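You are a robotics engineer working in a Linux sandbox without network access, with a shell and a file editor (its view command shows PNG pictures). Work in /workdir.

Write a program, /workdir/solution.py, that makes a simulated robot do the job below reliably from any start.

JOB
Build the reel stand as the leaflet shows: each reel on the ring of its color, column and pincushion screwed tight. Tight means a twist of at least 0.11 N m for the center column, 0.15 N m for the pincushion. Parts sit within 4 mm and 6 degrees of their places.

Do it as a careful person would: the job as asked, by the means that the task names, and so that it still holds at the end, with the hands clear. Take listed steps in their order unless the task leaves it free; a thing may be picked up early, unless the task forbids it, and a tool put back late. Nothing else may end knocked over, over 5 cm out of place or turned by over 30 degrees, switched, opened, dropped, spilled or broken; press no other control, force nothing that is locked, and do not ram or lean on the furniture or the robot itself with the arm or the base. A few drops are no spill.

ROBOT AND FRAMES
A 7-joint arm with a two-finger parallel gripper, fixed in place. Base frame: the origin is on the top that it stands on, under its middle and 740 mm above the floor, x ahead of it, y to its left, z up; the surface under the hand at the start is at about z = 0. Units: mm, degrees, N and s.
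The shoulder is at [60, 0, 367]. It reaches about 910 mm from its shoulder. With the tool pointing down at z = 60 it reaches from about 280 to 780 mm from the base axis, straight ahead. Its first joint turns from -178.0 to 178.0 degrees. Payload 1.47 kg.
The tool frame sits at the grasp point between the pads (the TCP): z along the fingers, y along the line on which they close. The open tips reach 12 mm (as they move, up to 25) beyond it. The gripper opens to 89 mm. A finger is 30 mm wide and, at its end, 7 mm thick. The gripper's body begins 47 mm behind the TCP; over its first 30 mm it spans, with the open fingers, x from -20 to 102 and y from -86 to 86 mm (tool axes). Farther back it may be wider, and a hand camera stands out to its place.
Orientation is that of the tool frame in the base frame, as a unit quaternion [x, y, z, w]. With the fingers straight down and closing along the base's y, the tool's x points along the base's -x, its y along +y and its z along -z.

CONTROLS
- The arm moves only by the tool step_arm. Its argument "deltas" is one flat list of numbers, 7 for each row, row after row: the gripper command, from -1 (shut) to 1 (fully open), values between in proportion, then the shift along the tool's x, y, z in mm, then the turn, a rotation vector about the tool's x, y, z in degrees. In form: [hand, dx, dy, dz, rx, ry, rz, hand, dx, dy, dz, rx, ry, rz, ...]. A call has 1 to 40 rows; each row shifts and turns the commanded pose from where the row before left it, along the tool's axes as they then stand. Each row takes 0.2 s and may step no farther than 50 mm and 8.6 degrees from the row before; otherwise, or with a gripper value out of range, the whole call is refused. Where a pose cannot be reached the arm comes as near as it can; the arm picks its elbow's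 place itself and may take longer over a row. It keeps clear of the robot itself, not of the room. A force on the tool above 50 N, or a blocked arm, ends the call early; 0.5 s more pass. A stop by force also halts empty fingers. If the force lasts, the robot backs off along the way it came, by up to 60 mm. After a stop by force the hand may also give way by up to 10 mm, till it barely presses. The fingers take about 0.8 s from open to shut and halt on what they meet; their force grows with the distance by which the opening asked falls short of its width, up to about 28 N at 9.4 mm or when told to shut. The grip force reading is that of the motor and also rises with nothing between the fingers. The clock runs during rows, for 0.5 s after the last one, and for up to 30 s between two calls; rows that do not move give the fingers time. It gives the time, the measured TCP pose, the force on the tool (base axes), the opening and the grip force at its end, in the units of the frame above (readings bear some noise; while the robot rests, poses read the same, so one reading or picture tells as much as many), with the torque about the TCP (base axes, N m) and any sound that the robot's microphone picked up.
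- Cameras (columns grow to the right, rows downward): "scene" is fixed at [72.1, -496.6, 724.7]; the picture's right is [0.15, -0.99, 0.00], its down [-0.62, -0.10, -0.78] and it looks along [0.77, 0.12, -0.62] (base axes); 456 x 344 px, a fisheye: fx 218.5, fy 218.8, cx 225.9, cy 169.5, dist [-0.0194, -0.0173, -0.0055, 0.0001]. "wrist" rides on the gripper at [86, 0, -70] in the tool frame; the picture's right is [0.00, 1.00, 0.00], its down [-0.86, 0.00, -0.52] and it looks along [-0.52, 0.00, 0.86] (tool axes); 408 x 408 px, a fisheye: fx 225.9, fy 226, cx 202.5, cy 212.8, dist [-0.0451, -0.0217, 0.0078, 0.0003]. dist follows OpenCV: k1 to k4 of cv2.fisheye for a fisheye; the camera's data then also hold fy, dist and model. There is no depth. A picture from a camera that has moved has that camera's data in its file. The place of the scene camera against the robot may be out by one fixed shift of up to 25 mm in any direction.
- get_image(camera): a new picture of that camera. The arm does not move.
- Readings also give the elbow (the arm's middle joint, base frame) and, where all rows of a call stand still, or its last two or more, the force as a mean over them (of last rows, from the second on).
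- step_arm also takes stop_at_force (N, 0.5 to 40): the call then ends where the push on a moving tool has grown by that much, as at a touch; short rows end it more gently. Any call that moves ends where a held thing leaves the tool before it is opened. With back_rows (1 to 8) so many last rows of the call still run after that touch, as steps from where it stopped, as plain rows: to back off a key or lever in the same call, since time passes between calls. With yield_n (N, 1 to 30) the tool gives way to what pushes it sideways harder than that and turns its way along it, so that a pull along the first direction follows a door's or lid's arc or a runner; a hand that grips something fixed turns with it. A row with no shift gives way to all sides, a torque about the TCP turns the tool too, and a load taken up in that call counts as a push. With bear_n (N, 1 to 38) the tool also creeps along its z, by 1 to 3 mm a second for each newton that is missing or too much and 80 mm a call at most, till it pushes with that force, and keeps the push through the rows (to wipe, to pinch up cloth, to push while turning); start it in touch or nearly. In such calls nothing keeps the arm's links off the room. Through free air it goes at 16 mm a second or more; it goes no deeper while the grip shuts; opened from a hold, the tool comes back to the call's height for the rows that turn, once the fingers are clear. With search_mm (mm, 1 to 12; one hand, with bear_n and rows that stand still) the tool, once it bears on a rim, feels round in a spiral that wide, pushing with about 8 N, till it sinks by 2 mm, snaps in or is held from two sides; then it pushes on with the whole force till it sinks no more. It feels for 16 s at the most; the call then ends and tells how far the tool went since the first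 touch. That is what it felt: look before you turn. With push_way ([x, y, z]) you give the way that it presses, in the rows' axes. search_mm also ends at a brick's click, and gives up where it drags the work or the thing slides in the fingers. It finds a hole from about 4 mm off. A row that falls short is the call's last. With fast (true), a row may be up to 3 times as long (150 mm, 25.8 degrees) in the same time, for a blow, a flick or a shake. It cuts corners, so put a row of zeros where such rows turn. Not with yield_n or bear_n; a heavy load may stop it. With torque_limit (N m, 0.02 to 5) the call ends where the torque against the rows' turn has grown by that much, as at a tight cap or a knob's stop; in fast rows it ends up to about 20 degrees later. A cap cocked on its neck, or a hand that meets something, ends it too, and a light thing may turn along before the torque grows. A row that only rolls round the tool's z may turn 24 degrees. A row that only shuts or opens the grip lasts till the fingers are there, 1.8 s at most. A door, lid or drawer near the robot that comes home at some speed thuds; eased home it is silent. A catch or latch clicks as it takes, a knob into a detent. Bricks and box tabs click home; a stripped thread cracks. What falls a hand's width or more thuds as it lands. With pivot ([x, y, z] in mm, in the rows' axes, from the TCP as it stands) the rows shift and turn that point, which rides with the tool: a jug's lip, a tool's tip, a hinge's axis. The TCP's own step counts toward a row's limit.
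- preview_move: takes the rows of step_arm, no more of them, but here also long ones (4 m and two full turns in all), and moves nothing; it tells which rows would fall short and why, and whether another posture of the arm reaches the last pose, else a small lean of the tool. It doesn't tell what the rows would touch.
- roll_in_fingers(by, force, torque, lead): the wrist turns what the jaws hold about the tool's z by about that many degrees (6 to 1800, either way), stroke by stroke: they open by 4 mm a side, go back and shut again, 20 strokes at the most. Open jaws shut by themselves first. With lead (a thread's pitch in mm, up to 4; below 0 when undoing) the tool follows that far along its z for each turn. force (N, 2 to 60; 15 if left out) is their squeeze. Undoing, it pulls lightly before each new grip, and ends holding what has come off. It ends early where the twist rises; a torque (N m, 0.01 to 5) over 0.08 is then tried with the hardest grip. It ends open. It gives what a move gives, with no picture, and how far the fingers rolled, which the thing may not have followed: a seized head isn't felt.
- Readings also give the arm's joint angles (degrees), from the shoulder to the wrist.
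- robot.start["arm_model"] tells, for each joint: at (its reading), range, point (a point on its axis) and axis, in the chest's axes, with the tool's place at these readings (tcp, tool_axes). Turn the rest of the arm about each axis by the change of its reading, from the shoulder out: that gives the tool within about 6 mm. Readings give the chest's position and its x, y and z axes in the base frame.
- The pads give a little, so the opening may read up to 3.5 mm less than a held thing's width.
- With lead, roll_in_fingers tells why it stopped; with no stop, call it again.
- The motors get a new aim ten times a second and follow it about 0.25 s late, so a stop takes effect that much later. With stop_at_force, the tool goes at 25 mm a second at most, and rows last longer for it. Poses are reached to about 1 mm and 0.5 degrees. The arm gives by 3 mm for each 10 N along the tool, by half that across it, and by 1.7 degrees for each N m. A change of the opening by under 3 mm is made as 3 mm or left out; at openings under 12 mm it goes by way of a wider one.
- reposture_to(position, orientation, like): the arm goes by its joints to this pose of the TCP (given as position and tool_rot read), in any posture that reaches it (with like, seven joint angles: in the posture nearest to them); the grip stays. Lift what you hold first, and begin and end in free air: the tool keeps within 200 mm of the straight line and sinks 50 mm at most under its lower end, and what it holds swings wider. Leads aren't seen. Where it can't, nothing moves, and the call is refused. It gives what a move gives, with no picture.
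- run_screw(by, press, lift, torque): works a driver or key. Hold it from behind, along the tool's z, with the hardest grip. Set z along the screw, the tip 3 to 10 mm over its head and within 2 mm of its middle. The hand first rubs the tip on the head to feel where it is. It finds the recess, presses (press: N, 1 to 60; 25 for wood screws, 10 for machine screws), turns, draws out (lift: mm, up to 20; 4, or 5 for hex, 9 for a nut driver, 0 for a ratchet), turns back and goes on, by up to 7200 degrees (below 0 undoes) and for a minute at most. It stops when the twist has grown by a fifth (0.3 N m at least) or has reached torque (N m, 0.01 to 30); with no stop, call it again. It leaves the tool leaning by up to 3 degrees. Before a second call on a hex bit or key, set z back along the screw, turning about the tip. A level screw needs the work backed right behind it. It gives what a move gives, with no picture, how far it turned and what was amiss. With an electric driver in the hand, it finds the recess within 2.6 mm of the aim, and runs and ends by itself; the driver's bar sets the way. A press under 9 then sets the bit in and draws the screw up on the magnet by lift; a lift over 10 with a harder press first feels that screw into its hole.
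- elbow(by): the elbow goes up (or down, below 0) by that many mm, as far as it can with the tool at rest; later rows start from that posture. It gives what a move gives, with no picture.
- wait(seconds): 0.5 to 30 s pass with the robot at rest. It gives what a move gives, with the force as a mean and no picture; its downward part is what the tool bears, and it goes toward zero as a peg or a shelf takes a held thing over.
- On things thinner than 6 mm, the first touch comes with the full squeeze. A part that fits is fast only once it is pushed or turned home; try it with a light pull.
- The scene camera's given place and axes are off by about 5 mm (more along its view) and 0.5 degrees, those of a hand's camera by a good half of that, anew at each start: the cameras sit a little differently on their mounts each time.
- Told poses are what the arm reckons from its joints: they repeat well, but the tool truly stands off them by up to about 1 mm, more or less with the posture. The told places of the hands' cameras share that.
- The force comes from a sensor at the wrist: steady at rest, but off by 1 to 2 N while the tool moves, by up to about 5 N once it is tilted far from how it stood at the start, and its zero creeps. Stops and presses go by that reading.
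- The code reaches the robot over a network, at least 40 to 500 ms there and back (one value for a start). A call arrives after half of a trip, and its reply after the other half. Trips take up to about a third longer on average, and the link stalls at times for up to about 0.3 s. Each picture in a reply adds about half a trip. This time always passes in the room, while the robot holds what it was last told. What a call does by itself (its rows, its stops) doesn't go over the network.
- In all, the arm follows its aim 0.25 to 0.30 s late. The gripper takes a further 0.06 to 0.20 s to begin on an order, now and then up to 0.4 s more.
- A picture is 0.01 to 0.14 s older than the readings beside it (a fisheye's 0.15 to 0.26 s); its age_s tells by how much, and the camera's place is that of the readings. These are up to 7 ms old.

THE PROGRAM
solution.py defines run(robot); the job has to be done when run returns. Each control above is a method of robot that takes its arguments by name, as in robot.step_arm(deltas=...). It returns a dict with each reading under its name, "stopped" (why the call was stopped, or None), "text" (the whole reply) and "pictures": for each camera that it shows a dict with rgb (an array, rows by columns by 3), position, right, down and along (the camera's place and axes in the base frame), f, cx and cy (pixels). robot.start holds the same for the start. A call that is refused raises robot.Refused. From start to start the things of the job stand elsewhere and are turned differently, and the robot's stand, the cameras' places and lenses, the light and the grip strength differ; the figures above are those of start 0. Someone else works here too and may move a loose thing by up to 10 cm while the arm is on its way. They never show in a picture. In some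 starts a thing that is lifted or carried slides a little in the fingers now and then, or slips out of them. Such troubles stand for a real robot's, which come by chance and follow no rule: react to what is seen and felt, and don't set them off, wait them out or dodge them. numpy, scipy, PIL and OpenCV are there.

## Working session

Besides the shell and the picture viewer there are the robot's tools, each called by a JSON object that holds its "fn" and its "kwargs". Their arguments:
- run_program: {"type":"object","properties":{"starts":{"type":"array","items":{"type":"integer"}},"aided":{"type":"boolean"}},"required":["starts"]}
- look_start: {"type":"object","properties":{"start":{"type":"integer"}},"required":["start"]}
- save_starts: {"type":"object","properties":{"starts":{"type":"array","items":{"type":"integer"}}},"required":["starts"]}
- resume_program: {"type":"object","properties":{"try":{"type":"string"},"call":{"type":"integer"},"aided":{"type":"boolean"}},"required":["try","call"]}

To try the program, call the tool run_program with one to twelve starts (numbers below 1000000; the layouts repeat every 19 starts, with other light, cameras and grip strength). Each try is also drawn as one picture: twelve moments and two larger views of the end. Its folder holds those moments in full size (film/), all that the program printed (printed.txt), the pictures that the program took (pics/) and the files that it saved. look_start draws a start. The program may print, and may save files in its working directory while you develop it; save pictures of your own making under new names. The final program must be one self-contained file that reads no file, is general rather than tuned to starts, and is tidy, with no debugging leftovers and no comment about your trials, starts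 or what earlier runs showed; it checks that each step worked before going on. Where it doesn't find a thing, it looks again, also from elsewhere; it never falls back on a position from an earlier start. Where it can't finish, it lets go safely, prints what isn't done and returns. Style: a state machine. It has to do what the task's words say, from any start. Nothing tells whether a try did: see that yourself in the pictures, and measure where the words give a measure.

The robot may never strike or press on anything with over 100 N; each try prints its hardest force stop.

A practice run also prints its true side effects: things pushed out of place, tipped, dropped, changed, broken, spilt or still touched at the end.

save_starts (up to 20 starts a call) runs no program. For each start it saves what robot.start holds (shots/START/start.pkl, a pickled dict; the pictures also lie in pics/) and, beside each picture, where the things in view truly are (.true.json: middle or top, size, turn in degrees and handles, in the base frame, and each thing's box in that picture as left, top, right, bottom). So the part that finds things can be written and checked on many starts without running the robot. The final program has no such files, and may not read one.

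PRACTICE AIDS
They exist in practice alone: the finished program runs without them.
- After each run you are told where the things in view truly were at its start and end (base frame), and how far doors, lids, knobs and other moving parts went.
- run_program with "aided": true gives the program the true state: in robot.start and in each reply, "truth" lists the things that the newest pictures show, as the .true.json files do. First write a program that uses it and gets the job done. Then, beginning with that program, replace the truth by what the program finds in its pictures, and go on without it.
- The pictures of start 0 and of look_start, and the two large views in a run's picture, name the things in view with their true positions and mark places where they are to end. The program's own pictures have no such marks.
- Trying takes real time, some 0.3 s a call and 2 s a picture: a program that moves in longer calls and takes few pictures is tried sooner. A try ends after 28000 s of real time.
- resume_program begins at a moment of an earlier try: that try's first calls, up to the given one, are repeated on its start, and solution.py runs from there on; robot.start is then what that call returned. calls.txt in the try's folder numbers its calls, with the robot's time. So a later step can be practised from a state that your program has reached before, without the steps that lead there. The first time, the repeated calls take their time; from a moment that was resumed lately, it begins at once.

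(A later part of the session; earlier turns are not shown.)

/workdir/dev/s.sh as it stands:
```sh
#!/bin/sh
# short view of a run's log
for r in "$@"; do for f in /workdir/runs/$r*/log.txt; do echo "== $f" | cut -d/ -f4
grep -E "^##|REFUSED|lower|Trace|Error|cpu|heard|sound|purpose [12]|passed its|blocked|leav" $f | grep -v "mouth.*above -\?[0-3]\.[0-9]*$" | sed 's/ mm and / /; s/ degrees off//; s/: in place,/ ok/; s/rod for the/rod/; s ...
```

```bash
cd /workdir; dev/s.sh 019; f(){ awk "/$2/{p=1} p" runs/$1/log.txt | grep -v "match refit_loose" | sed 's/: the force on the tool changed by as much as was aske\?d\?//; s/  */ /g' | cut -c1-150; }; f 019_start0 "begin_step rod for the blue" | head -24; echo; f 019_start35 "begin_step thimble" | head -44
```

```text
019_start0
held [-9.8 0. 19.2] 44.90 w 26.10 purpose 1 [-43. 53. -9. 116. 17. -32. 18.];centre column ok 0.5 0.3, tightened with 0.32 N m;rod green reel ok 0.6 0.4;rod red reel ok 0.7 1.4;lower: mouth [0. 0.] above 16.36;lower: mouth [0. 0.] above 16.15;lower: mouth [1.6 0. ] above 16.36;lower: mouth [-1.3 0.9] above 16.35;lower: mouth [ 0.5 -1.5] above 16.25;lower: mouth [0.5 1.5] above 16.25;lower: mouth [-1.3 -0.9] above 16.16;lower: mouth [2.6 1.9] above 16.25;lower: mouth [-3.2 0. ] above 16.25;lower: mouth [ 2.6 -1.9] above 16.56;lower: mouth [-1. 3.] above 16.15;lower: mouth [-1. -3.] above 16.35;rod blue reel: it does not go on;2  lower: mouth [0. 0.] above 16.05;lower: mouth [1.6 0. ] above 16.15;lower: mouth [-1.3 0.9] above 16.05;lower: mouth [ 0.5 -1.5] above 16.15;lower: mouth [0.5 1.5] above 16.05;lower: mouth [-1.3 -0.9] above 16.05;lower: mouth [2.6 1.9] above 16.15;lower: mouth [-3.2 0. ] above 16.25;lower: mouth [ 2.6 -1.9] above 16.35;lower: mouth [-1. 3.] above 16.25;lower: mouth [-1. -3.]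 above 16.05;rod blue reel: it does not go on;lower: mouth [0. 0.] above 16.16;lower: mouth [0. 0.] above 16.35;lower: mouth [1.6 0. ] above 16.25;lower: mouth [-1.3 0.9] above 16.15;lower: mouth [ 0.5 -1.5] above 16.45;lower: mouth [0.5 1.5] above 16.25;lower: mouth [-1.3 -0.9] above 16.16;lower: mouth [2.6 1.9] above 16.25;lower: mouth [-3.2 0. ] above 16.15;lower: mouth [ 2.6 -1.9] above 16.05;lower: mouth [-1. 3.] above 16.15;lower: mouth [-1. -3.] above 16.35;rod blue reel: it does not go on;lower: mouth [0. 0.] above 16.15;lower: mouth [0. 0.] above 16.25;lower: mouth [1.6 0. ] above 16.25;lower: mouth [-1.3 0.9] above 16.35;lower: mouth [ 0.5 -1.5] above 16.35;lower: mouth [0.5 1.5] above 16.15;lower: mouth [-1.3 -0.9] above 16.15;lower: mouth [2.6 1.9] above 16.25;lower: mouth [-3.2 0. ] above 16.15;lower: mouth [ 2.6 -1.9] above 16.25;lower: mouth [-1. 3.] above 16.05;lower: mouth [-1. -3.] above 16.25;rod blue reel: it does not go on;lower: mouth [0. 0.] above 16.36;lower: mouth [0. 0.] above 16.05;lower: mouth [1.6 0. ] above 16.26;lower: mouth [-1.3 0.9] above 16.05;lower: mouth [ 0.5 -1.5] above 16.16;lower: mouth [0.5 1.5] above 16.25;lower: mouth [-1.3 -0.9] above 16.15;lower: mouth [2.6 1.9] above 16.25;lower: mouth [-3.2 0. ] above 16.15;lower: mouth [ 2.6 -1.9] above 16.26;lower: mouth [-1. 3.] above 16.25;lower: mouth [-1. -3.] above 16.16;rod blue reel: it does not go on;lower: mouth [0. 0.] above 16.15;lower: mouth [0. 0.] above 16.16;lower: mouth [1.6 0. ] above 16.25;lower: mouth [-1.3 0.9] above 16.25;lower: mouth [ 0.5 -1.5] above 16.05;lower: mouth [0.5 1.5] above 16.25;lower: mouth [-1.3 -0.9] above 16.15;lower: mouth [2.6 1.9] above 16.25;lower: mouth [-3.2 0. ] above 16.26;lower: mouth [ 2.6 -1.9] above 16.15;lower: mouth [-1. 3.] above 16.15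;lower: mouth [-1. -3.] above 16.36;rod blue reel: it does not go on;lower: mouth [0. 0.] above 16.16;lower: mouth [0. 0.] above 16.15;lower: mouth [1.6 0. ] above 16.05;lower: mouth [-1.3 0.9] above 16.25;lower: mouth [ 0.5 -1.5] above 16.46;lower: mouth [0.5 1.5] above 15.95;lower: mouth [-1.3 -0.9] above 16.26;lower: mouth [2.6 1.9] above 16.15;lower: mouth [-3.2 0. ] above 16.15;lower: mouth [ 2.6 -1.9] above 16.15;lower: mouth [-1. 3.] above 16.36;lower: mouth [-1. -3.] above 16.15;rod blue reel: it does not go on;lower: mouth [0. 0.] above 16.05;lower: mouth [0. 0.] above 16.26;lower: mouth [1.6 0. ] above 16.15;lower: mouth [-1.3 0.9] above 15.95;lower: mouth [ 0.5 -1.5] above 16.35;lower: mouth [0.5 1.5] above 16.15;lower: mouth [-1.3 -0.9] above 16.05;lower: mouth [2.6 1.9] above 16.15;lower: mouth [-3.2 0. ] above 16.25;lower: mouth [ 2.6 -1.9] above 16.35;lower: mouth [-1. 3.] above 16.05;lower: mouth [-1. -3.] above 15.85;rod blue reel: it does not go on;Not done: rod blue reel, green reel, red reel, blue reel, thimble, top plate, pincushion.;cpu 55;
019_start35
held [-9.1 0. 19.9] 45.00 w 25.80 purpose 1 [ 16. 20. 8. 152. -81. 50. 155.];centre column ok 1.1 0.3, tightened with 0.26 N m;rod green reel ok 0.4 0.2;rod red reel ok 1.4 1.3;rod blue reel ok 1.1 0.4;held [7.7 0. 9. ] 90.00 w 34.60 purpose 2 [ 67. 23. 1. 142. -1. 14. -14.];held [ 9. 0. 26.8] 45.10 w 35.00 purpose 1 [ 88. 47. 4. 136. 2. -48. -4.];REFUSED reposture_to it found no way there; nothing moved;green reel ok 0.8 0.1;red reel ok 0.5 0.2;blue reel ok 0.9 0.7;lower: mouth [0. 0.] above 17.51;lower: mouth [0. 0.] above 17.45;lower: mouth [1.6 0. ] above 17.51;lower: mouth [-1.3 0.9] above 17.21;lower: mouth [ 0.5 -1.5] above 17.75;lower: mouth [0.5 1.5] above 17.62;lower: mouth [-1.3 -0.9] above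 17.46;lower: mouth [2.6 1.9] above 17.27;lower: mouth [-3.2 0. ] above 17.26;lower: mouth [ 2.6 -1.9] above 17.31;thimble: the stand has moved;thimble: the hand has no room at the stand;thimble: there is no room to put it down;lower: mouth [0. 0.] above 16.58;lower: mouth [0. 0.] above 19.72;lower: mouth [1.6 0. ] above 19.31;lower: mouth [-1.3 0.9] above 18.90;lower: mouth [ 0.5 -1.5] above 18.51;lower: mouth [0.5 1.5] above 18.21;lower: mouth [-1.3 -0.9] above 14.41;lower: mouth [2.6 1.9] above 16.51;lower: mouth [-3.2 0. ] above 9.32;lower: mouth [ 2.6 -1.9] above 16.31;lower: mouth [-1. 3.] above 13.82;lower: mouth [-1. -3.] above 16.21;thimble: it does not go on;lower: mouth [0. 0.] above 14.37;lower: mouth [0. 0.] above 14.77;lower: mouth [1.6 0. ] above 17.47;thimble ok 0.6 0.1;top plate ok 1.4 0.3;REFUSED reposture_to it found no way there; nothing moved;pincushion: it has moved;lower: mouth [0. 0.] above 4.10;lower: mouth [0. 0.] above 4.40;lower: mouth [1.6 0. ] above 4.60;pincushion ok 2.4 0.5, tightened with 0.65 N m;The reel stand is built.;cpu 89;
019_start4
held [-8.5 0. 19. ] 45.20 w 25.90 purpose 1 [-43. 34. -15. 126. -50. 48. 136.];centre column ok 1.2 0.4, tightened with 0.26 N m;rod green reel ok 0.4 0.6;rod red reel ok 0.5 0.4;rod blue reel ok 0.4 1.1;green reel ok 0.7 1.4;red reel ok 1.2 0.5;held [ 6.3 0. 28.8] 45.10 w 33.60 purpose 1 [-58. 61. 30. 106. -21. -17. -41.];blue reel ok 1.1 0.6;stop step_arm stopped in row 11: the arm was blocked (arm near the robot's body); th [ 103.6 -221.8 93.8] [-0;thimble: something is in the hand's way;lower: mouth [0. 0.] above 15.79;lower: mouth [0. 0.] above 16.79;lower: mouth [1.6 0. ] above 16.68;lower: mouth [-1.3 0.9] above 14.17;lower: mouth [ 0.5 -1.5] above 16.61;lower: mouth [0.5 1.5] above 7.38;lower: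 mouth [-1.3 -0.9] above 18.22;lower: mouth [2.6 1.9] above 17.80;lower: mouth [-3.2 0. ] above 17.92;lower: mouth [ 2.6 -1.9] above 17.70;lower: mouth [-1. 3.] above 17.20;lower: mouth [-1. -3.] above 17.60;thimble: it does not go on;lower: mouth [0. 0.] above 19.05;lower: mouth [0. 0.] above 18.65;lower: mouth [1.6 0. ] above 18.65;lower: mouth [-1.3 0.9] above 16.95;lower: mouth [ 0.5 -1.5] above 18.46;lower: mouth [0.5 1.5] above 16.06;lower: mouth [-1.3 -0.9] above 18.15;lower: mouth [2.6 1.9] above 15.96;lower: mouth [-3.2 0. ] above 18.26;lower: mouth [ 2.6 -1.9] above 17.95;lower: mouth [-1. 3.] above 5.36;lower: mouth [-1. -3.] above 17.75;thimble: it does not go on;thimble: the hand has no room at the stand;thimble ok 1.0 0.1;top plate ok 1.2 0.2;2 pincushion: it sits askew in the fingers;2  lower: mouth [0. 0.] above 4.52;lower: mouth [1.6 0. ] above 4.52;lower: mouth [ 0.5 -1.5] above 4.62;lower: mouth [-1.3 -0.9] above 4.23;lower: mouth [2.6 1.9] above 4.51;lower: mouth [-3.2 0. ] above 4.51;lower: mouth [ 2.6 -1.9] above 4.41;pincushion ok 2.7 0.5, tightened with 0.52 N m;The reel stand is built.;cpu 86;
[250 407s] begin_step rod for the blue reel
[250 407s] locate rod for the blue reel
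 find rod [(0.72, [331, -133, 51], 0)]
[259 417s] pick rod for the blue reel
 part [ 331.2 -133.3 51.1] T[-0.8 0.7 -0.9] tilt 0/0
 match pick rod 0.68
 held [-0.8 0. 28.1] 0.10 w 5.90 purpose 0 [-28. -2. 2. 163. 1. 18. 73.]
[270 432s] insert rod for the blue reel
 inhand [-4.4 0. -2. ] [-0. -9.1 -0.1] m 0.67 T[2.6 5. 1.6] tilt 9/0 true in tool [ 0.4 -0.2 27.7]
 stand [-0.1 -0.2] 0.10 m 0.98 True T[ 0.2 0.3 -0.4] tilt 0/0
 inhand [ 0. -0. 0.] [-0. -0. -0.] m 0.54 T[2.6 4.7 0.3] tilt 0/9 true in tool [ 0.1 -0.1 27.3]
 stand [0.5 0.3] -0.10 m 1.01 True T[ 0.8 0.6 -0.4] tilt 0/0
 stop step_arm stopped in row 8 [ 259.9 -455. 96.4] [0. 0. 0.9] [-0.03, -0.01, 0.02] 5.90
 lower: mouth [0. 0.] above 16.36
 inhand [ 0. -0. 0.] [-0. -0. -0.] m 0.53 T[2.6 4.7 1.1] tilt 0/9 true in tool [-0. -0.1 27.9]
 stand [-0.2 -0.2] 0.10 m 1.01 True T[ 0.6 0.4 -0.4] tilt 0/0
 stop step_arm stopped in row 8 [ 260. -454.8 96.2] [-0.3 -0.3 0.4] [0.01, -0.06, 0.02] 5.90
 lower: mouth [0. 0.] above 16.15
 inhand [ 0. 0. -0.] [ 0. 0. -0.] m 0.54 T[2.3 4.6 0.2] tilt 0/9 true in tool [-0.1 -0.3 27. ]
 stand [0.1 0.2] -0.00 m 1.01 True T[ 0.7 0.6 -0.4] tilt 0/0
 inhand [0. 0. 0.] [-0. 0. 0.] m 0.53 T[2.3 5.2 1. ] tilt 0/9 true in tool [ 0.3 -0.6 27.9]
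 stand [-0.2 -0.1] -0.00 m 1.01 True T[ 0.4 0.6 -0.4] tilt 0/0
 stop step_arm stopped in row 8 [ 260.9 -454.5 96.4] [-0.3 -0.4 0.5] [0.02, -0.07, 0.02] 5.90
 lower: mouth [1.6 0. ] above 16.36

[524 838s] begin_step thimble
[524 838s] locate thimble
 find thimble [(0.66, [220, 45, 19], 0)]
[535 851s] pick thimble
 part [219.9 44.6 19. ] T[ 0.9 -0.4 0. ] tilt 0/0
 match pick thimble 0.66
 held [10. 0. 17.9] 30.00 w 18.20 purpose 0 [ -8. 3. 5. 170. 42. 34. 9.]
[546 869s] insert thimble
 inhand [ 3.4 0. -4.8] [-0. 3. 0.] m 0.48 T[-5.5 2.5 1.6] tilt 3/1 true in tool [ 9. -0.1 17.5]
 stand [-0.4 0.2] 0.30 m 0.85 True T[-0.9 0.6 -0.4] tilt 0/0
 inhand [-0.1 -0. -0.6] [ 0. -3. 0.] m 0.52 T[-5.5 2.7 2.6] tilt 3/3 true in tool [ 9.6 -0.4 18. ]
 stand [ 0.6 -0. ] -0.30 m 0.70 True T[-0.3 0.6 -0.4] tilt 0/0
 stop step_arm stopped in row 6 [219.6 278.4 72.2] [0.4 0.9 0.8] [-0.06, 0.1, -0.05] 18.20
 lower: mouth [0. 0.] above 17.51
 inhand [ 0. 0. -0.] [ 0. 0. -0.] m 0.49 T[-5.8 2.7 2.9] tilt 0/1 true in tool [ 9.2 -0.2 18.2]
 stand [-0.4 -0.1] 0.10 m 0.77 True T[-0.7 0.5 -0.4] tilt 0/0
 stop step_arm stopped in row 7 [219.2 278.1 72.1] [0.3 0.6 1.3] [-0.04, 0.12, -0.03] 18.20
 lower: mouth [0. 0.] above 17.45
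 inhand [-0. -0. 0.] [0. 0. 0.] m 0.47 T[-6.9 3. 2.9] tilt 0/2 true in tool [ 8.2 -0.1 18.8]
 stand [ 0.1 -0.1] 0.20 m 0.87 True T[-0.6 0.4 -0.4] tilt 0/0
 inhand [0. 0. 0.] [-0. -0. -0.] m 0.52 T[-6.7 2.4 3.2] tilt 0/2 true in tool [ 8.7 0.4 18.8]
 stand [0. 0.1] -0.20 m 0.79 True T[-0.5 0.5 -0.4] tilt 0/0
 stop step_arm stopped in row 6 [220.5 278.8 72.2] [0.3 0.7 1.1] [-0.03, 0.08, -0.03] 18.20
 lower: mouth [1.6 0. ] above 17.51
 inhand [0. 0. 0.] [ 0. -0. 0.] m 0.41 T[-6.1 3.2 2.6] tilt 0/2 true in tool [ 8.7 -0.6 18.2]
 stand [0.3 0.2] -0.10 m 0.87 True T[-0.2 0.7 -0.4] tilt 0/0
 inhand [-0. -0. 0.] [-0. 0. -0.] m 0.42 T[-6.2 3.2 2.6] tilt 1/3 true in tool [ 8.5 -0.5 18.2]
 stand [-0.2 -0.3] 0.10 m 0.79 True T[-0.4 0.4 -0.4] tilt 0/0
 stop step_arm stopped in row 7 [217.8 279. 71.9] [0.3 0.7 0.9] [-0.05, 0.06, -0.02] 18.20
 lower: mouth [-1.3 0.9] above 17.21
 inhand [ 0. 0. -0.] [-0. 0. -0.] m 0.49 T[-5.9 2.9 2.2] tilt 0/3 true in tool [ 8.7 -0.4 17.7]
 stand [-0.1 -0. ] 0.10 m 0.77 True T[-0.5 0.4 -0.4] tilt 0/0
 inhand [ 0.1 0. -0.6] [ 0. 3. -0.] m 0.50 T[-6.8 2.8 2.6] tilt 3/3 true in tool [ 8.3 0.1 17.7]
 stand [0.1 0. ] -0.00 m 0.68 True T[-0.3 0.4 -0.4] tilt 0/0
 stop step_arm stopped in row 6 [220.1 276.8 72.2] [0.1 0.9 0.4] [-0.08, 0.05, -0.03] 18.20
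 lower: mouth [ 0.5 -1.5] above 17.75
 inhand [-0. -0. 0.] [ 0. -0. 0.] m 0.46 T[-7.2 3.4 2.9] tilt 0/3 true in tool [ 8.2 -0.3 18.6]
 stand [ 0.1 -0.2] -0.10 m 0.63 True T[-0.2 0.2 -0.4] tilt 0/0
 inhand [ 0. -0. 0.] [ 0. 0. -0.] m 0.49 T[-7.2 2.8 2.7] tilt 0/3 true in tool [ 8.5 0.2 18.4]
 stand [-0.3 0.3] -0.10 m 0.60 True T[-0.5 0.5 -0.4] tilt 0/0
 stop step_arm stopped in row 6 [219.5 279.8 72.1] [0. 0.9 0.8] [-0.06, 0.05, -0.03] 18.20
 lower: mouth [0.5 1.5] above 17.62
 inhand [ 0. -0. 0.] [-0. 0. -0.] m 0.48 T[-7.2 2.7 2.4] tilt 0/3 true in tool [ 8.3 0.3 18.1]
 stand [ 0.1 -0.2] -0.40 m 0.62 True T[-0.5 0.3 -0.4] tilt 0/0
```

View /workdir/runs/019_start35/film.png

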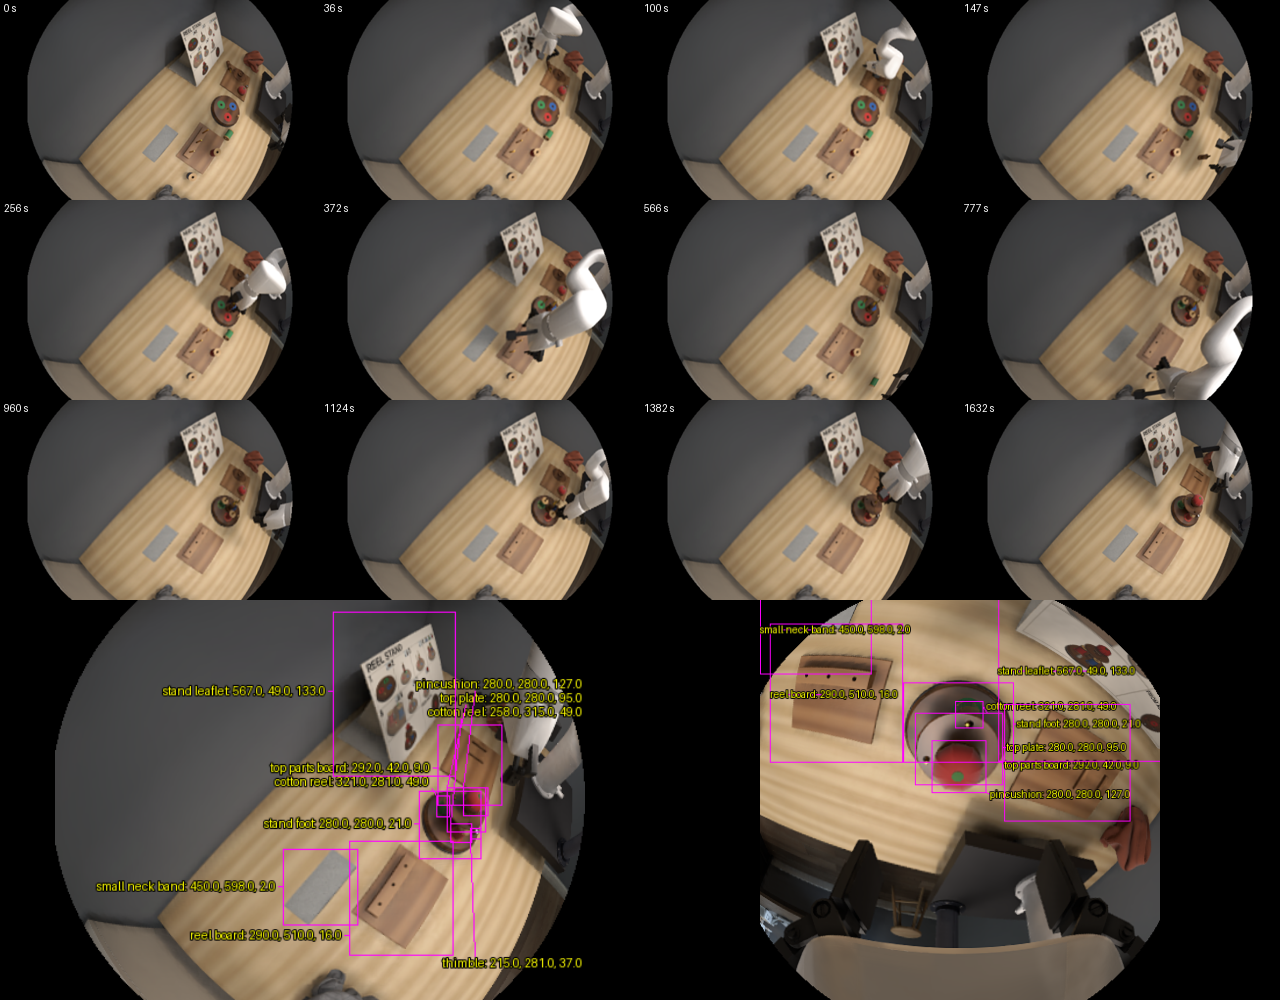

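```bash
cd /workdir; cat > dev/l.sh <<'E'
#!/bin/sh
# l.sh run pattern lines
awk "/$2/{p=1} p" /workdir/runs/$1*/log.txt | grep -v "match refit_loose" | sed 's/: the force on the tool changed by as much as was aske\?d\?//; s/stop step_arm stopped in/stop/; s/-0\. /0 /g; s/0\. /0 /g; s/-\?0\.\]/0]/g; s/  */ /g; s/true in tool/tt/' | cut -c1-150 | head -${3:-30}
E
chmod +x dev/l.sh; sed -i 's/|lower|/|/' dev/s.sh; dev/l.sh 019_start35 "begin_step pincushion" 24; dev/l.sh 019_start35 "screw pincushion" 22; echo; dev/l.sh 019_start4 "begin_step thimble" 16; dev/l.sh 019_start4 "begin_step pincushion" 34
```

```text
[916 1310s] begin_step pincushion
[916 1310s] locate pincushion
 stand [-0.1 -0.6] -0.20 m 0.85 True T[-0.3 -0.3 -0.4] tilt 0/0
 find pincushion [(0.85, [244, 111, 31], 0)]
[925 1320s] pick pincushion
 part [243.8 111. 30.5] T[-1.2 0 -0.5] tilt 0/0
 REFUSED reposture_to it found no way there; nothing moved
 match pick pincushion 0.08
## pincushion: it has moved
[933 1333s] recover pincushion
 letgo [ 11. -4. 27. 178. 18. 5. -22.]
[937 1338s] locate pincushion
 stand [0.1 0.1] -0.00 m 0.84 True T[-0.2 -0.3 -0.4] tilt 0/0
 find pincushion [(0.87, [303, 102, 31], 0)]
[949 1350s] locate pincushion
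 stand [ 0.2 0 ] 0.30 m 0.88 True T[-0.1 -0.3 -0.4] tilt 0/0
 find pincushion [(0.9, [303, 101, 31], 0)]
[958 1361s] pick pincushion
 part [302.9 101.3 30.5] T[-1.1 -0.7 -0.5] tilt 0/0
 match pick pincushion 0.91
 held [-0.8 0 6.7] 0.00 w 55.50 purpose 0 [ 21. 6. 1. 170 -1. 5. -43.]
[969 1380s] insert pincushion
 inhand [ 0 0 0] [0 0 0] m 0.85 T[-1. -1.1 -0.1] tilt 0/0 tt [0.6 0.5 6.6]
 stand [0.4 0.8] -0.10 m 0.81 True T[ 0.3 0.5 -0.4] tilt 0/0
[997 1411s] screw pincushion
 fingers rolled: 120.0
 fingers rolled: 900.0
 fingers rolled: 900.0
 stop roll_in_fingers the twist at the wrist rose to the torque asked for [279.1 280.1 137.5] [0.1 0.5 0.3] [-0.1, 0.02, 0.03] 68.40
 fingers rolled: 360.0
[1013 1588s] tighten pincushion
 letgo [ 27. 2. 24. 152. -2. 26. 82.]
[1024 1601s] check pincushion
 stand [-0.3 -0.4] 0.20 m 0.82 True T[ 0 0.1 -0.4] tilt 0/0
 match check pincushion 0.90
## pincushion: in place, 2.4 mm and 0.5 degrees off, tightened with 0.65 N m
[1033 1611s] begin_step 
[1033 1611s] review 
 stand [ 0.1 -0.1] 0.10 m 0.81 True T[ 0.1 0 -0.5] tilt 0/0
 match review green reel 0.78
 match review red reel 0.82
 match review blue reel 0.72
 match review thimble 0.56
 match review top plate 0.66
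 match review pincushion 0.60
## The reel stand is built.

[482 770s] begin_step thimble
[482 770s] locate thimble
 find thimble [(0.74, [104, -222, 19], 0)]
[491 782s] pick thimble
 part [ 103.9 -221.9 19. ] T[-0.1 1.1 0 ] tilt 0/0
 stop row 11: the arm was blocked (arm near the robot's body); th [ 103.6 -221.8 93.8] [-0.1 0.3 -0.2] [-0.06, -0.01, 0.01] 32.90
## thimble: something is in the hand's way
[496 791s] recover thimble
 letgo [-108. -8. 38. 176. 28. 12. 57.]
[500 796s] locate thimble
 find thimble [(0.77, [104, -222, 19], 0)]
[512 809s] pick thimble
 part [ 103.5 -221.7 19. ] T[-0.5 1.3 0 ] tilt 0/0
 match pick thimble 0.47
 held [ 4.8 0 18.3] 15.10 w 18.40 purpose 0 [-72. 4. -4. 167. -32. 22. -20]
[523 827s] insert thimble
[867 1230s] begin_step pincushion
[867 1230s] locate pincushion
 stand [0 0.4] -0.20 m 0.87 True T[-0.7 1.2 -0.4] tilt 0/0
 find pincushion [(0.89, [169, -245, 31], 0)]
[876 1239s] pick pincushion
 part [ 169. -245.3 30.5] T[-1. 2.7 -0.5] tilt 0/0
 match pick pincushion 0.84
 held [-0.2 0 6.3] 0.10 w 55.20 purpose 0 [-64. 6. -2. 169. 3. 5. -85.]
[887 1257s] insert pincushion
 inhand [-2.6 0 0.2] [ 0 -3.1 0 ] m 0.87 T[-4. -0.5 -0.6] tilt 3/0 tt [1.2 0.7 5.9]
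 stand [ 0.4 -0.4] 0.90 m 0.65 True T[-0.3 0.9 -0.4] tilt 0/0
 inhand [ 0 0 0] [0 0 0] m 0.87 T[-3.7 -0.2 -1. ] tilt 0/3 tt [0.9 0.9 5.8]
 stand [0.3 0.2] 0.20 m 0.68 True T[ 0 1. -0.4] tilt 0/0
## pincushion: it sits askew in the fingers
[895 1266s] recover pincushion
[897 1268s] insert pincushion
 inhand [ 0 0 0] [ 0 0 0] m 0.87 T[-4. -0.2 -0.6] tilt 0/3 tt [1.2 0.3 6.2]
 stand [-0.4 -0.2] -0.40 m 0.68 True T[-0.4 0.8 -0.4] tilt 0/0
 inhand [ 0 0 0] [0 0 0] m 0.88 T[-4.5 0 -0.4] tilt 0/3 tt [1.7 0.6 6.4]
 stand [0.4 0.3] -0.20 m 0.67 True T[ 0 1.1 -0.4] tilt 0/0
## pincushion: it sits askew in the fingers
[904 1274s] recover pincushion
[906 1277s] set_down pincushion
 inhand [ 0 0 0] [0 0 0] m 0.88 T[-4.3 -0.6 -0.4] tilt 0/3 tt [ 1.6 -0.1 6.4]
 inhand [0 0 0] [0 0 0] m 0.87 T[-4.3 -0.1 0 ] tilt 0/3 tt [ 1.5 -0.3 6.8]
 stop row 20 [ 492.1 -179.3 29.7] [-0.1 -0.1 0.2] [-0.01, 0.01, 0.02] 55.20
 letgo [ 489.6 -179.1 1.2] [-24. 34. 1. 130 1. 13. -21.]
[919 1296s] locate pincushion
 stand [-0.7 -0.5] 0.10 m 0.84 True T[-0.7 0.6 -0.4] tilt 0/0
 find pincushion [(0.9, [494, -179, 23], 0)]
[932 1311s] pick pincushion
 part [ 493.7 -178.7 22.5] T[-1.3 0.3 -0.5] tilt 0/0
 match pick pincushion 0.93
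 held [-0.6 0 6.9] 0.00 w 54.80 purpose 0 [-21. 29. -1. 128. 1. 23. 52.]
```

```bash
cd /workdir; wc -l src/*.py dev/*.py; cat build.sh; cat src/a_head.py src/b_arm.py
```

```text
   102 src/a_head.py
   118 src/b_arm.py
   118 src/c_view.py
   188 src/d_shape.py
    53 src/e_parts.py
   127 src/f_find.py
   298 src/g_room.py
   520 src/h_job.py
    27 dev/cam0.py
    58 dev/collect.py
    57 dev/data.py
    41 dev/hand0.py
    83 dev/hook.py
    40 dev/kin0.py
    40 dev/lib0.py
    16 dev/mont.py
    36 dev/replay.py
  1922 total
#!/bin/sh
cd /workdir; cat src/*.py > solution.py; [ "$1" = final ] || cat dev/hook.py >> solution.py; python3 -c "compile(open('solution.py').read(),'s','exec')"
"""Builds the reel stand with a 7-joint arm and its wrist camera.

The program is a state machine (class Job). Each round it looks at the stand, takes the first
step of the leaflet that is not done, finds and fetches that part, fits it, and checks the result.
Parts are found by fitting their outlines to pictures from several sides.
Units are mm, degrees, N and N m; the table top is z = 0.
"""
import cv2
import numpy as np
from scipy.optimize import least_squares
from scipy.spatial.transform import Rotation

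UP = np.array([0.0, 0.0, 1.0])
CAMERA = np.array([86.0, 0.0, -70.0])       # wrist camera in the tool frame
CAMERA_FRAME = np.array([[0, 1, 0], [-0.857, 0, -0.515], [-0.515, 0, 0.857]]).T
SIGHT = np.array([-0.47, 0.0, 0.883])       # its clearest line of sight, tool frame
SHOULDER = np.array([60.0, 0.0, 367.0])
FOLDED = 176.0                              # the elbow is not bent further than this
OPEN = 88.8                                 # widest opening of the fingers
CRUISE = 105.0                              # hand and load travel above this height
HIGH = 285.0                                # above all that stands on the table


class Trouble(Exception):
    """A step did not work out and may be tried again."""


# ---------------------------------------------------------------- geometry

def length(v):
    return np.linalg.norm(v, axis=-1)


def unit(v):
    v = np.asarray(v, float)
    return v / (length(v)[..., None] + 1e-12)


def heading(degrees):
    a = np.radians(degrees)
    return np.stack([np.cos(a), np.sin(a), 0 * a], -1)


def bearing(v):
    return np.degrees(np.arctan2(v[..., 1], v[..., 0]))


def angle(a, b):
    return np.degrees(np.arccos(np.clip((unit(a) * unit(b)).sum(-1), -1, 1)))


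def turn(vector):
    """Rotation matrix of a rotation vector in degrees."""
    return Rotation.from_rotvec(vector, degrees=True).as_matrix()


def turn_between(a, b):
    """Rotation vector, in the axes of a, that takes frame a to frame b."""
    return Rotation.from_matrix(np.swapaxes(a, -1, -2) @ b).as_rotvec(degrees=True)


def tipped(axis):
    """The least rotation that takes the vertical to this axis."""
    return turn(unit(np.cross(UP, axis) + [1e-9, 0, 0]) * angle(UP, axis)[..., None])


def tool_frame(yaw, lean):
    """Fingers down with the camera toward yaw, then leaned so that the camera rises."""
    return turn(np.multiply.outer(yaw, UP)) @ np.diag([1.0, -1, -1]) @ turn(np.multiply.outer(lean, [0, 1.0, 0]))


def combos(*axes):
    """All combinations of the given values, one per row."""
    return np.stack(np.meshgrid(*axes, indexing="ij"), -1).reshape(-1, len(axes)).astype(float)


def tip_reach(opening):
    """How far the finger tips reach beyond the TCP."""
    return np.sqrt(55.0 ** 2 - (35.5 - (OPEN - opening) / 2) ** 2) - 30.0


def hand_blocks(opening):
    """The hand as boxes in the tool frame: low and high corner of each, the fingers first."""
    half, tip = opening / 2, tip_reach(opening)
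    blocks = []
    for side in (-1, 1):
        for x, inner, outer, back, front in ((15, half, half + 7, tip - 14, tip),
                                             (15, half, half + 12, tip - 39, tip - 14),
                                             (14, half + 1, half + 27, tip - 60, tip - 39),
                                             (19, 20, max(half + 42, 62), -90, tip - 60)):
            blocks.append(((-x, min(side * inner, side * outer), back), (x, max(side * inner, side * outer), front)))
    return np.array(blocks + [((-20, -50, -77), (20, 50, -47)), ((-38, -54, -190), (38, 54, -72)),
                              ((66, -20, -100), (104, 20, -58)), ((38, -9, -180), (96, 9, -100)),
                              ((-76, -24, -140), (-38, 24, -85))], float)


def block_points(block, spacing):
    """Points on the faces of a box."""
    points = combos(*(np.linspace(a, b, int((b - a) / spacing) + 2) for a, b in block.T))
    return points[((points == block[0]) | (points == block[1])).any(1)]


# ---------------------------------------------------------------- the arm

class Chain:
    """Kinematics of the arm, for many poses at once."""

    def __init__(self, model):
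        points = np.array([*model["point"], model["tcp"]], float)
        axes, tool = unit(model["axis"]), np.array(model["tool_axes"], float).T
        for j, reading in enumerate(model["at"]):
            back = turn(-reading * axes[j])
            points[j + 1:] = (points[j + 1:] - points[j]) @ back.T + points[j]
            axes[j + 1:], tool = axes[j + 1:] @ back.T, back @ tool
        self.points, self.axes = points + SHOULDER * UP, axes
        self.tool = Rotation.from_matrix(tool).as_matrix()
        self.low, self.high = np.array(model["range"], float).T + np.outer([1, -1], [8, 8, 8, 0, 8, 8, 8])

    def forward(self, joints):
        """Joint points (the TCP last), joint axes and tool frame."""
        frame, points, axes = np.eye(3)[None], [np.tile(self.points[0], (len(joints), 1))], []
        for j, axis in enumerate(self.axes):
            frame = frame @ turn(joints[:, j, None] * axis)
            axes.append(frame @ axis)
            points.append(points[-1] + frame @ (self.points[j + 1] - self.points[j]))
        return np.stack(points, 1), np.stack(axes, 1), frame @ self.tool

    def inverse(self, places, frames, joints=None):
        """Joint angles near the given ones, or else with the elbow up, and whether they reach the poses.
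        Where the elbow would fold too far, it swings out to the side."""
        fresh = joints is None
        if fresh:
            joints = np.tile([0.0, 15, 0, 125, 0, 40, 0], (len(places), 1))
            joints[:, 0] = bearing(places - 250 * frames[:, :, 2] - SHOULDER)
            joints[:, 6] = (joints[:, 0] - bearing(frames[:, :, 1]) + 90) % 360 - 180
        for remaining in range(28 if fresh else 14, 0, -1):
            points, axes, reached = self.forward(joints)
            fold = np.minimum(FOLDED - joints[:, 3:4], 0) * 0.5
            miss = np.hstack([(places - points[:, 7]) / 5, turn_between(np.eye(3), frames @ reached.swapaxes(1, 2)), fold])
            slope = np.concatenate([np.radians(np.cross(axes, points[:, 7:] - points[:, :7])) / 5, axes,
                                    0.5 * (fold[..., None] < 0) * np.eye(7)[:, 3:4]], 2)
            drift = (2 - joints) * [0, 0, 0.3, 0, 0.1, 0, 0] * (fresh and remaining > 6)
            rest = miss - (drift[:, None] @ slope)[:, 0]
            step = drift + (slope @ np.linalg.solve(slope.swapaxes(1, 2) @ slope + 1e-3 * np.eye(7), rest[..., None]))[..., 0]
            joints = np.clip(joints + step / np.maximum(1, abs(step).max(1, keepdims=True) / 20), self.low, self.high)
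        return joints, (length(miss[:, :6]) < 0.3) & (joints[:, 3] < FOLDED + 3.5)


class Arm:
    """Moves the tool, and keeps track of the commanded pose that the rows build on."""

    def __init__(self, robot):
        self.robot, self.chain, self.hand = robot, Chain(robot.start["arm_model"]), 1.0
        self.read(robot.start)

    def read(self, reply, aim=None):
        self.place, self.frame = np.array(reply["position"], float), Rotation.from_quat(reply["tool_rot"]).as_matrix()
        self.joints, self.width = np.array(reply["joint angles"], float), reply["width"]
        self.force, self.twist = np.array(reply["contact_force"], float), self.frame[:, 2] @ reply["wrist_torque"]
        self.stopped, self.aim = reply["stopped"], (self.place, self.frame)
        if aim is not None and not self.stopped and self.near(*aim):
            self.aim = (aim[0] + 0.3 * (self.place - aim[0]), aim[1] @ turn(0.3 * turn_between(aim[1], self.frame)))

    def near(self, place, frame):
        return length(place - self.place) < 2.5 and length(turn_between(frame, self.frame)) < 1.5

    def follow(self, poses, step=35.0, swing=8.0, **options):
        """Runs straight from pose to pose; true if nothing stopped the tool."""
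        rows, (place, frame) = [], self.aim
        for goal, goal_frame in poses:
            spin = turn_between(frame, goal_frame)
            count = int(max(length(goal - place) / step, length(spin) / swing)) + 1
            shift = (goal - place) / count
            for _ in range(count):
                row = [self.hand, *(shift @ frame), *(spin / count)]
                place, frame = place + shift, frame @ turn(spin / count)
                rows.append((row, (place, frame)))
        for first in range(0, len(rows), 40):
            batch = rows[first:first + 40]
            self.read(self.robot.step_arm(deltas=[float(x) for row, _ in batch for x in row], **options), batch[-1][1])
            if self.stopped or length(self.place - batch[-1][1][0]) > 25:
                return False
        return True

    def move(self, place, frame=None, step=35.0):
        """A straight move through free air."""
        frame = self.aim[1] if frame is None else frame
        for _ in range(3):
            self.follow([(place, frame)], step)
            if self.stopped:
                raise Trouble(f"the arm was stopped ({self.stopped})")
            if self.near(place, frame):
                return
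        raise Trouble("the arm does not reach its goal")

    def feel(self, place, force=3.0, step=2.0, frame=None):
        """A slow straight move that ends at a touch; true if it touched."""
        return not self.follow([(place, self.aim[1] if frame is None else frame)], step, stop_at_force=force)

    def swing(self, postures):
        """Goes from posture to posture with all joints turning evenly."""
        points, _, frames = self.chain.forward(postures)
        for posture, place, frame in zip(postures, points[:, 7], frames):
            try:
                self.read(self.robot.reposture_to(position=place.tolist(), like=posture.tolist(),
                                                  orientation=Rotation.from_matrix(frame).as_quat().tolist()), (place, frame))
            except self.robot.Refused:
                self.move(place, frame)
            if self.stopped:
                raise Trouble(f"the arm was stopped ({self.stopped})")

    def rest(self, rows=1):
        self.read(self.robot.step_arm(deltas=[self.hand, 0, 0, 0, 0, 0, 0] * rows), self.aim)

    def grip(self, opening):
        self.hand = float(np.clip(2 * opening / OPEN - 1, -1, 1))
        self.rest(1)
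        self.rest(2)
```

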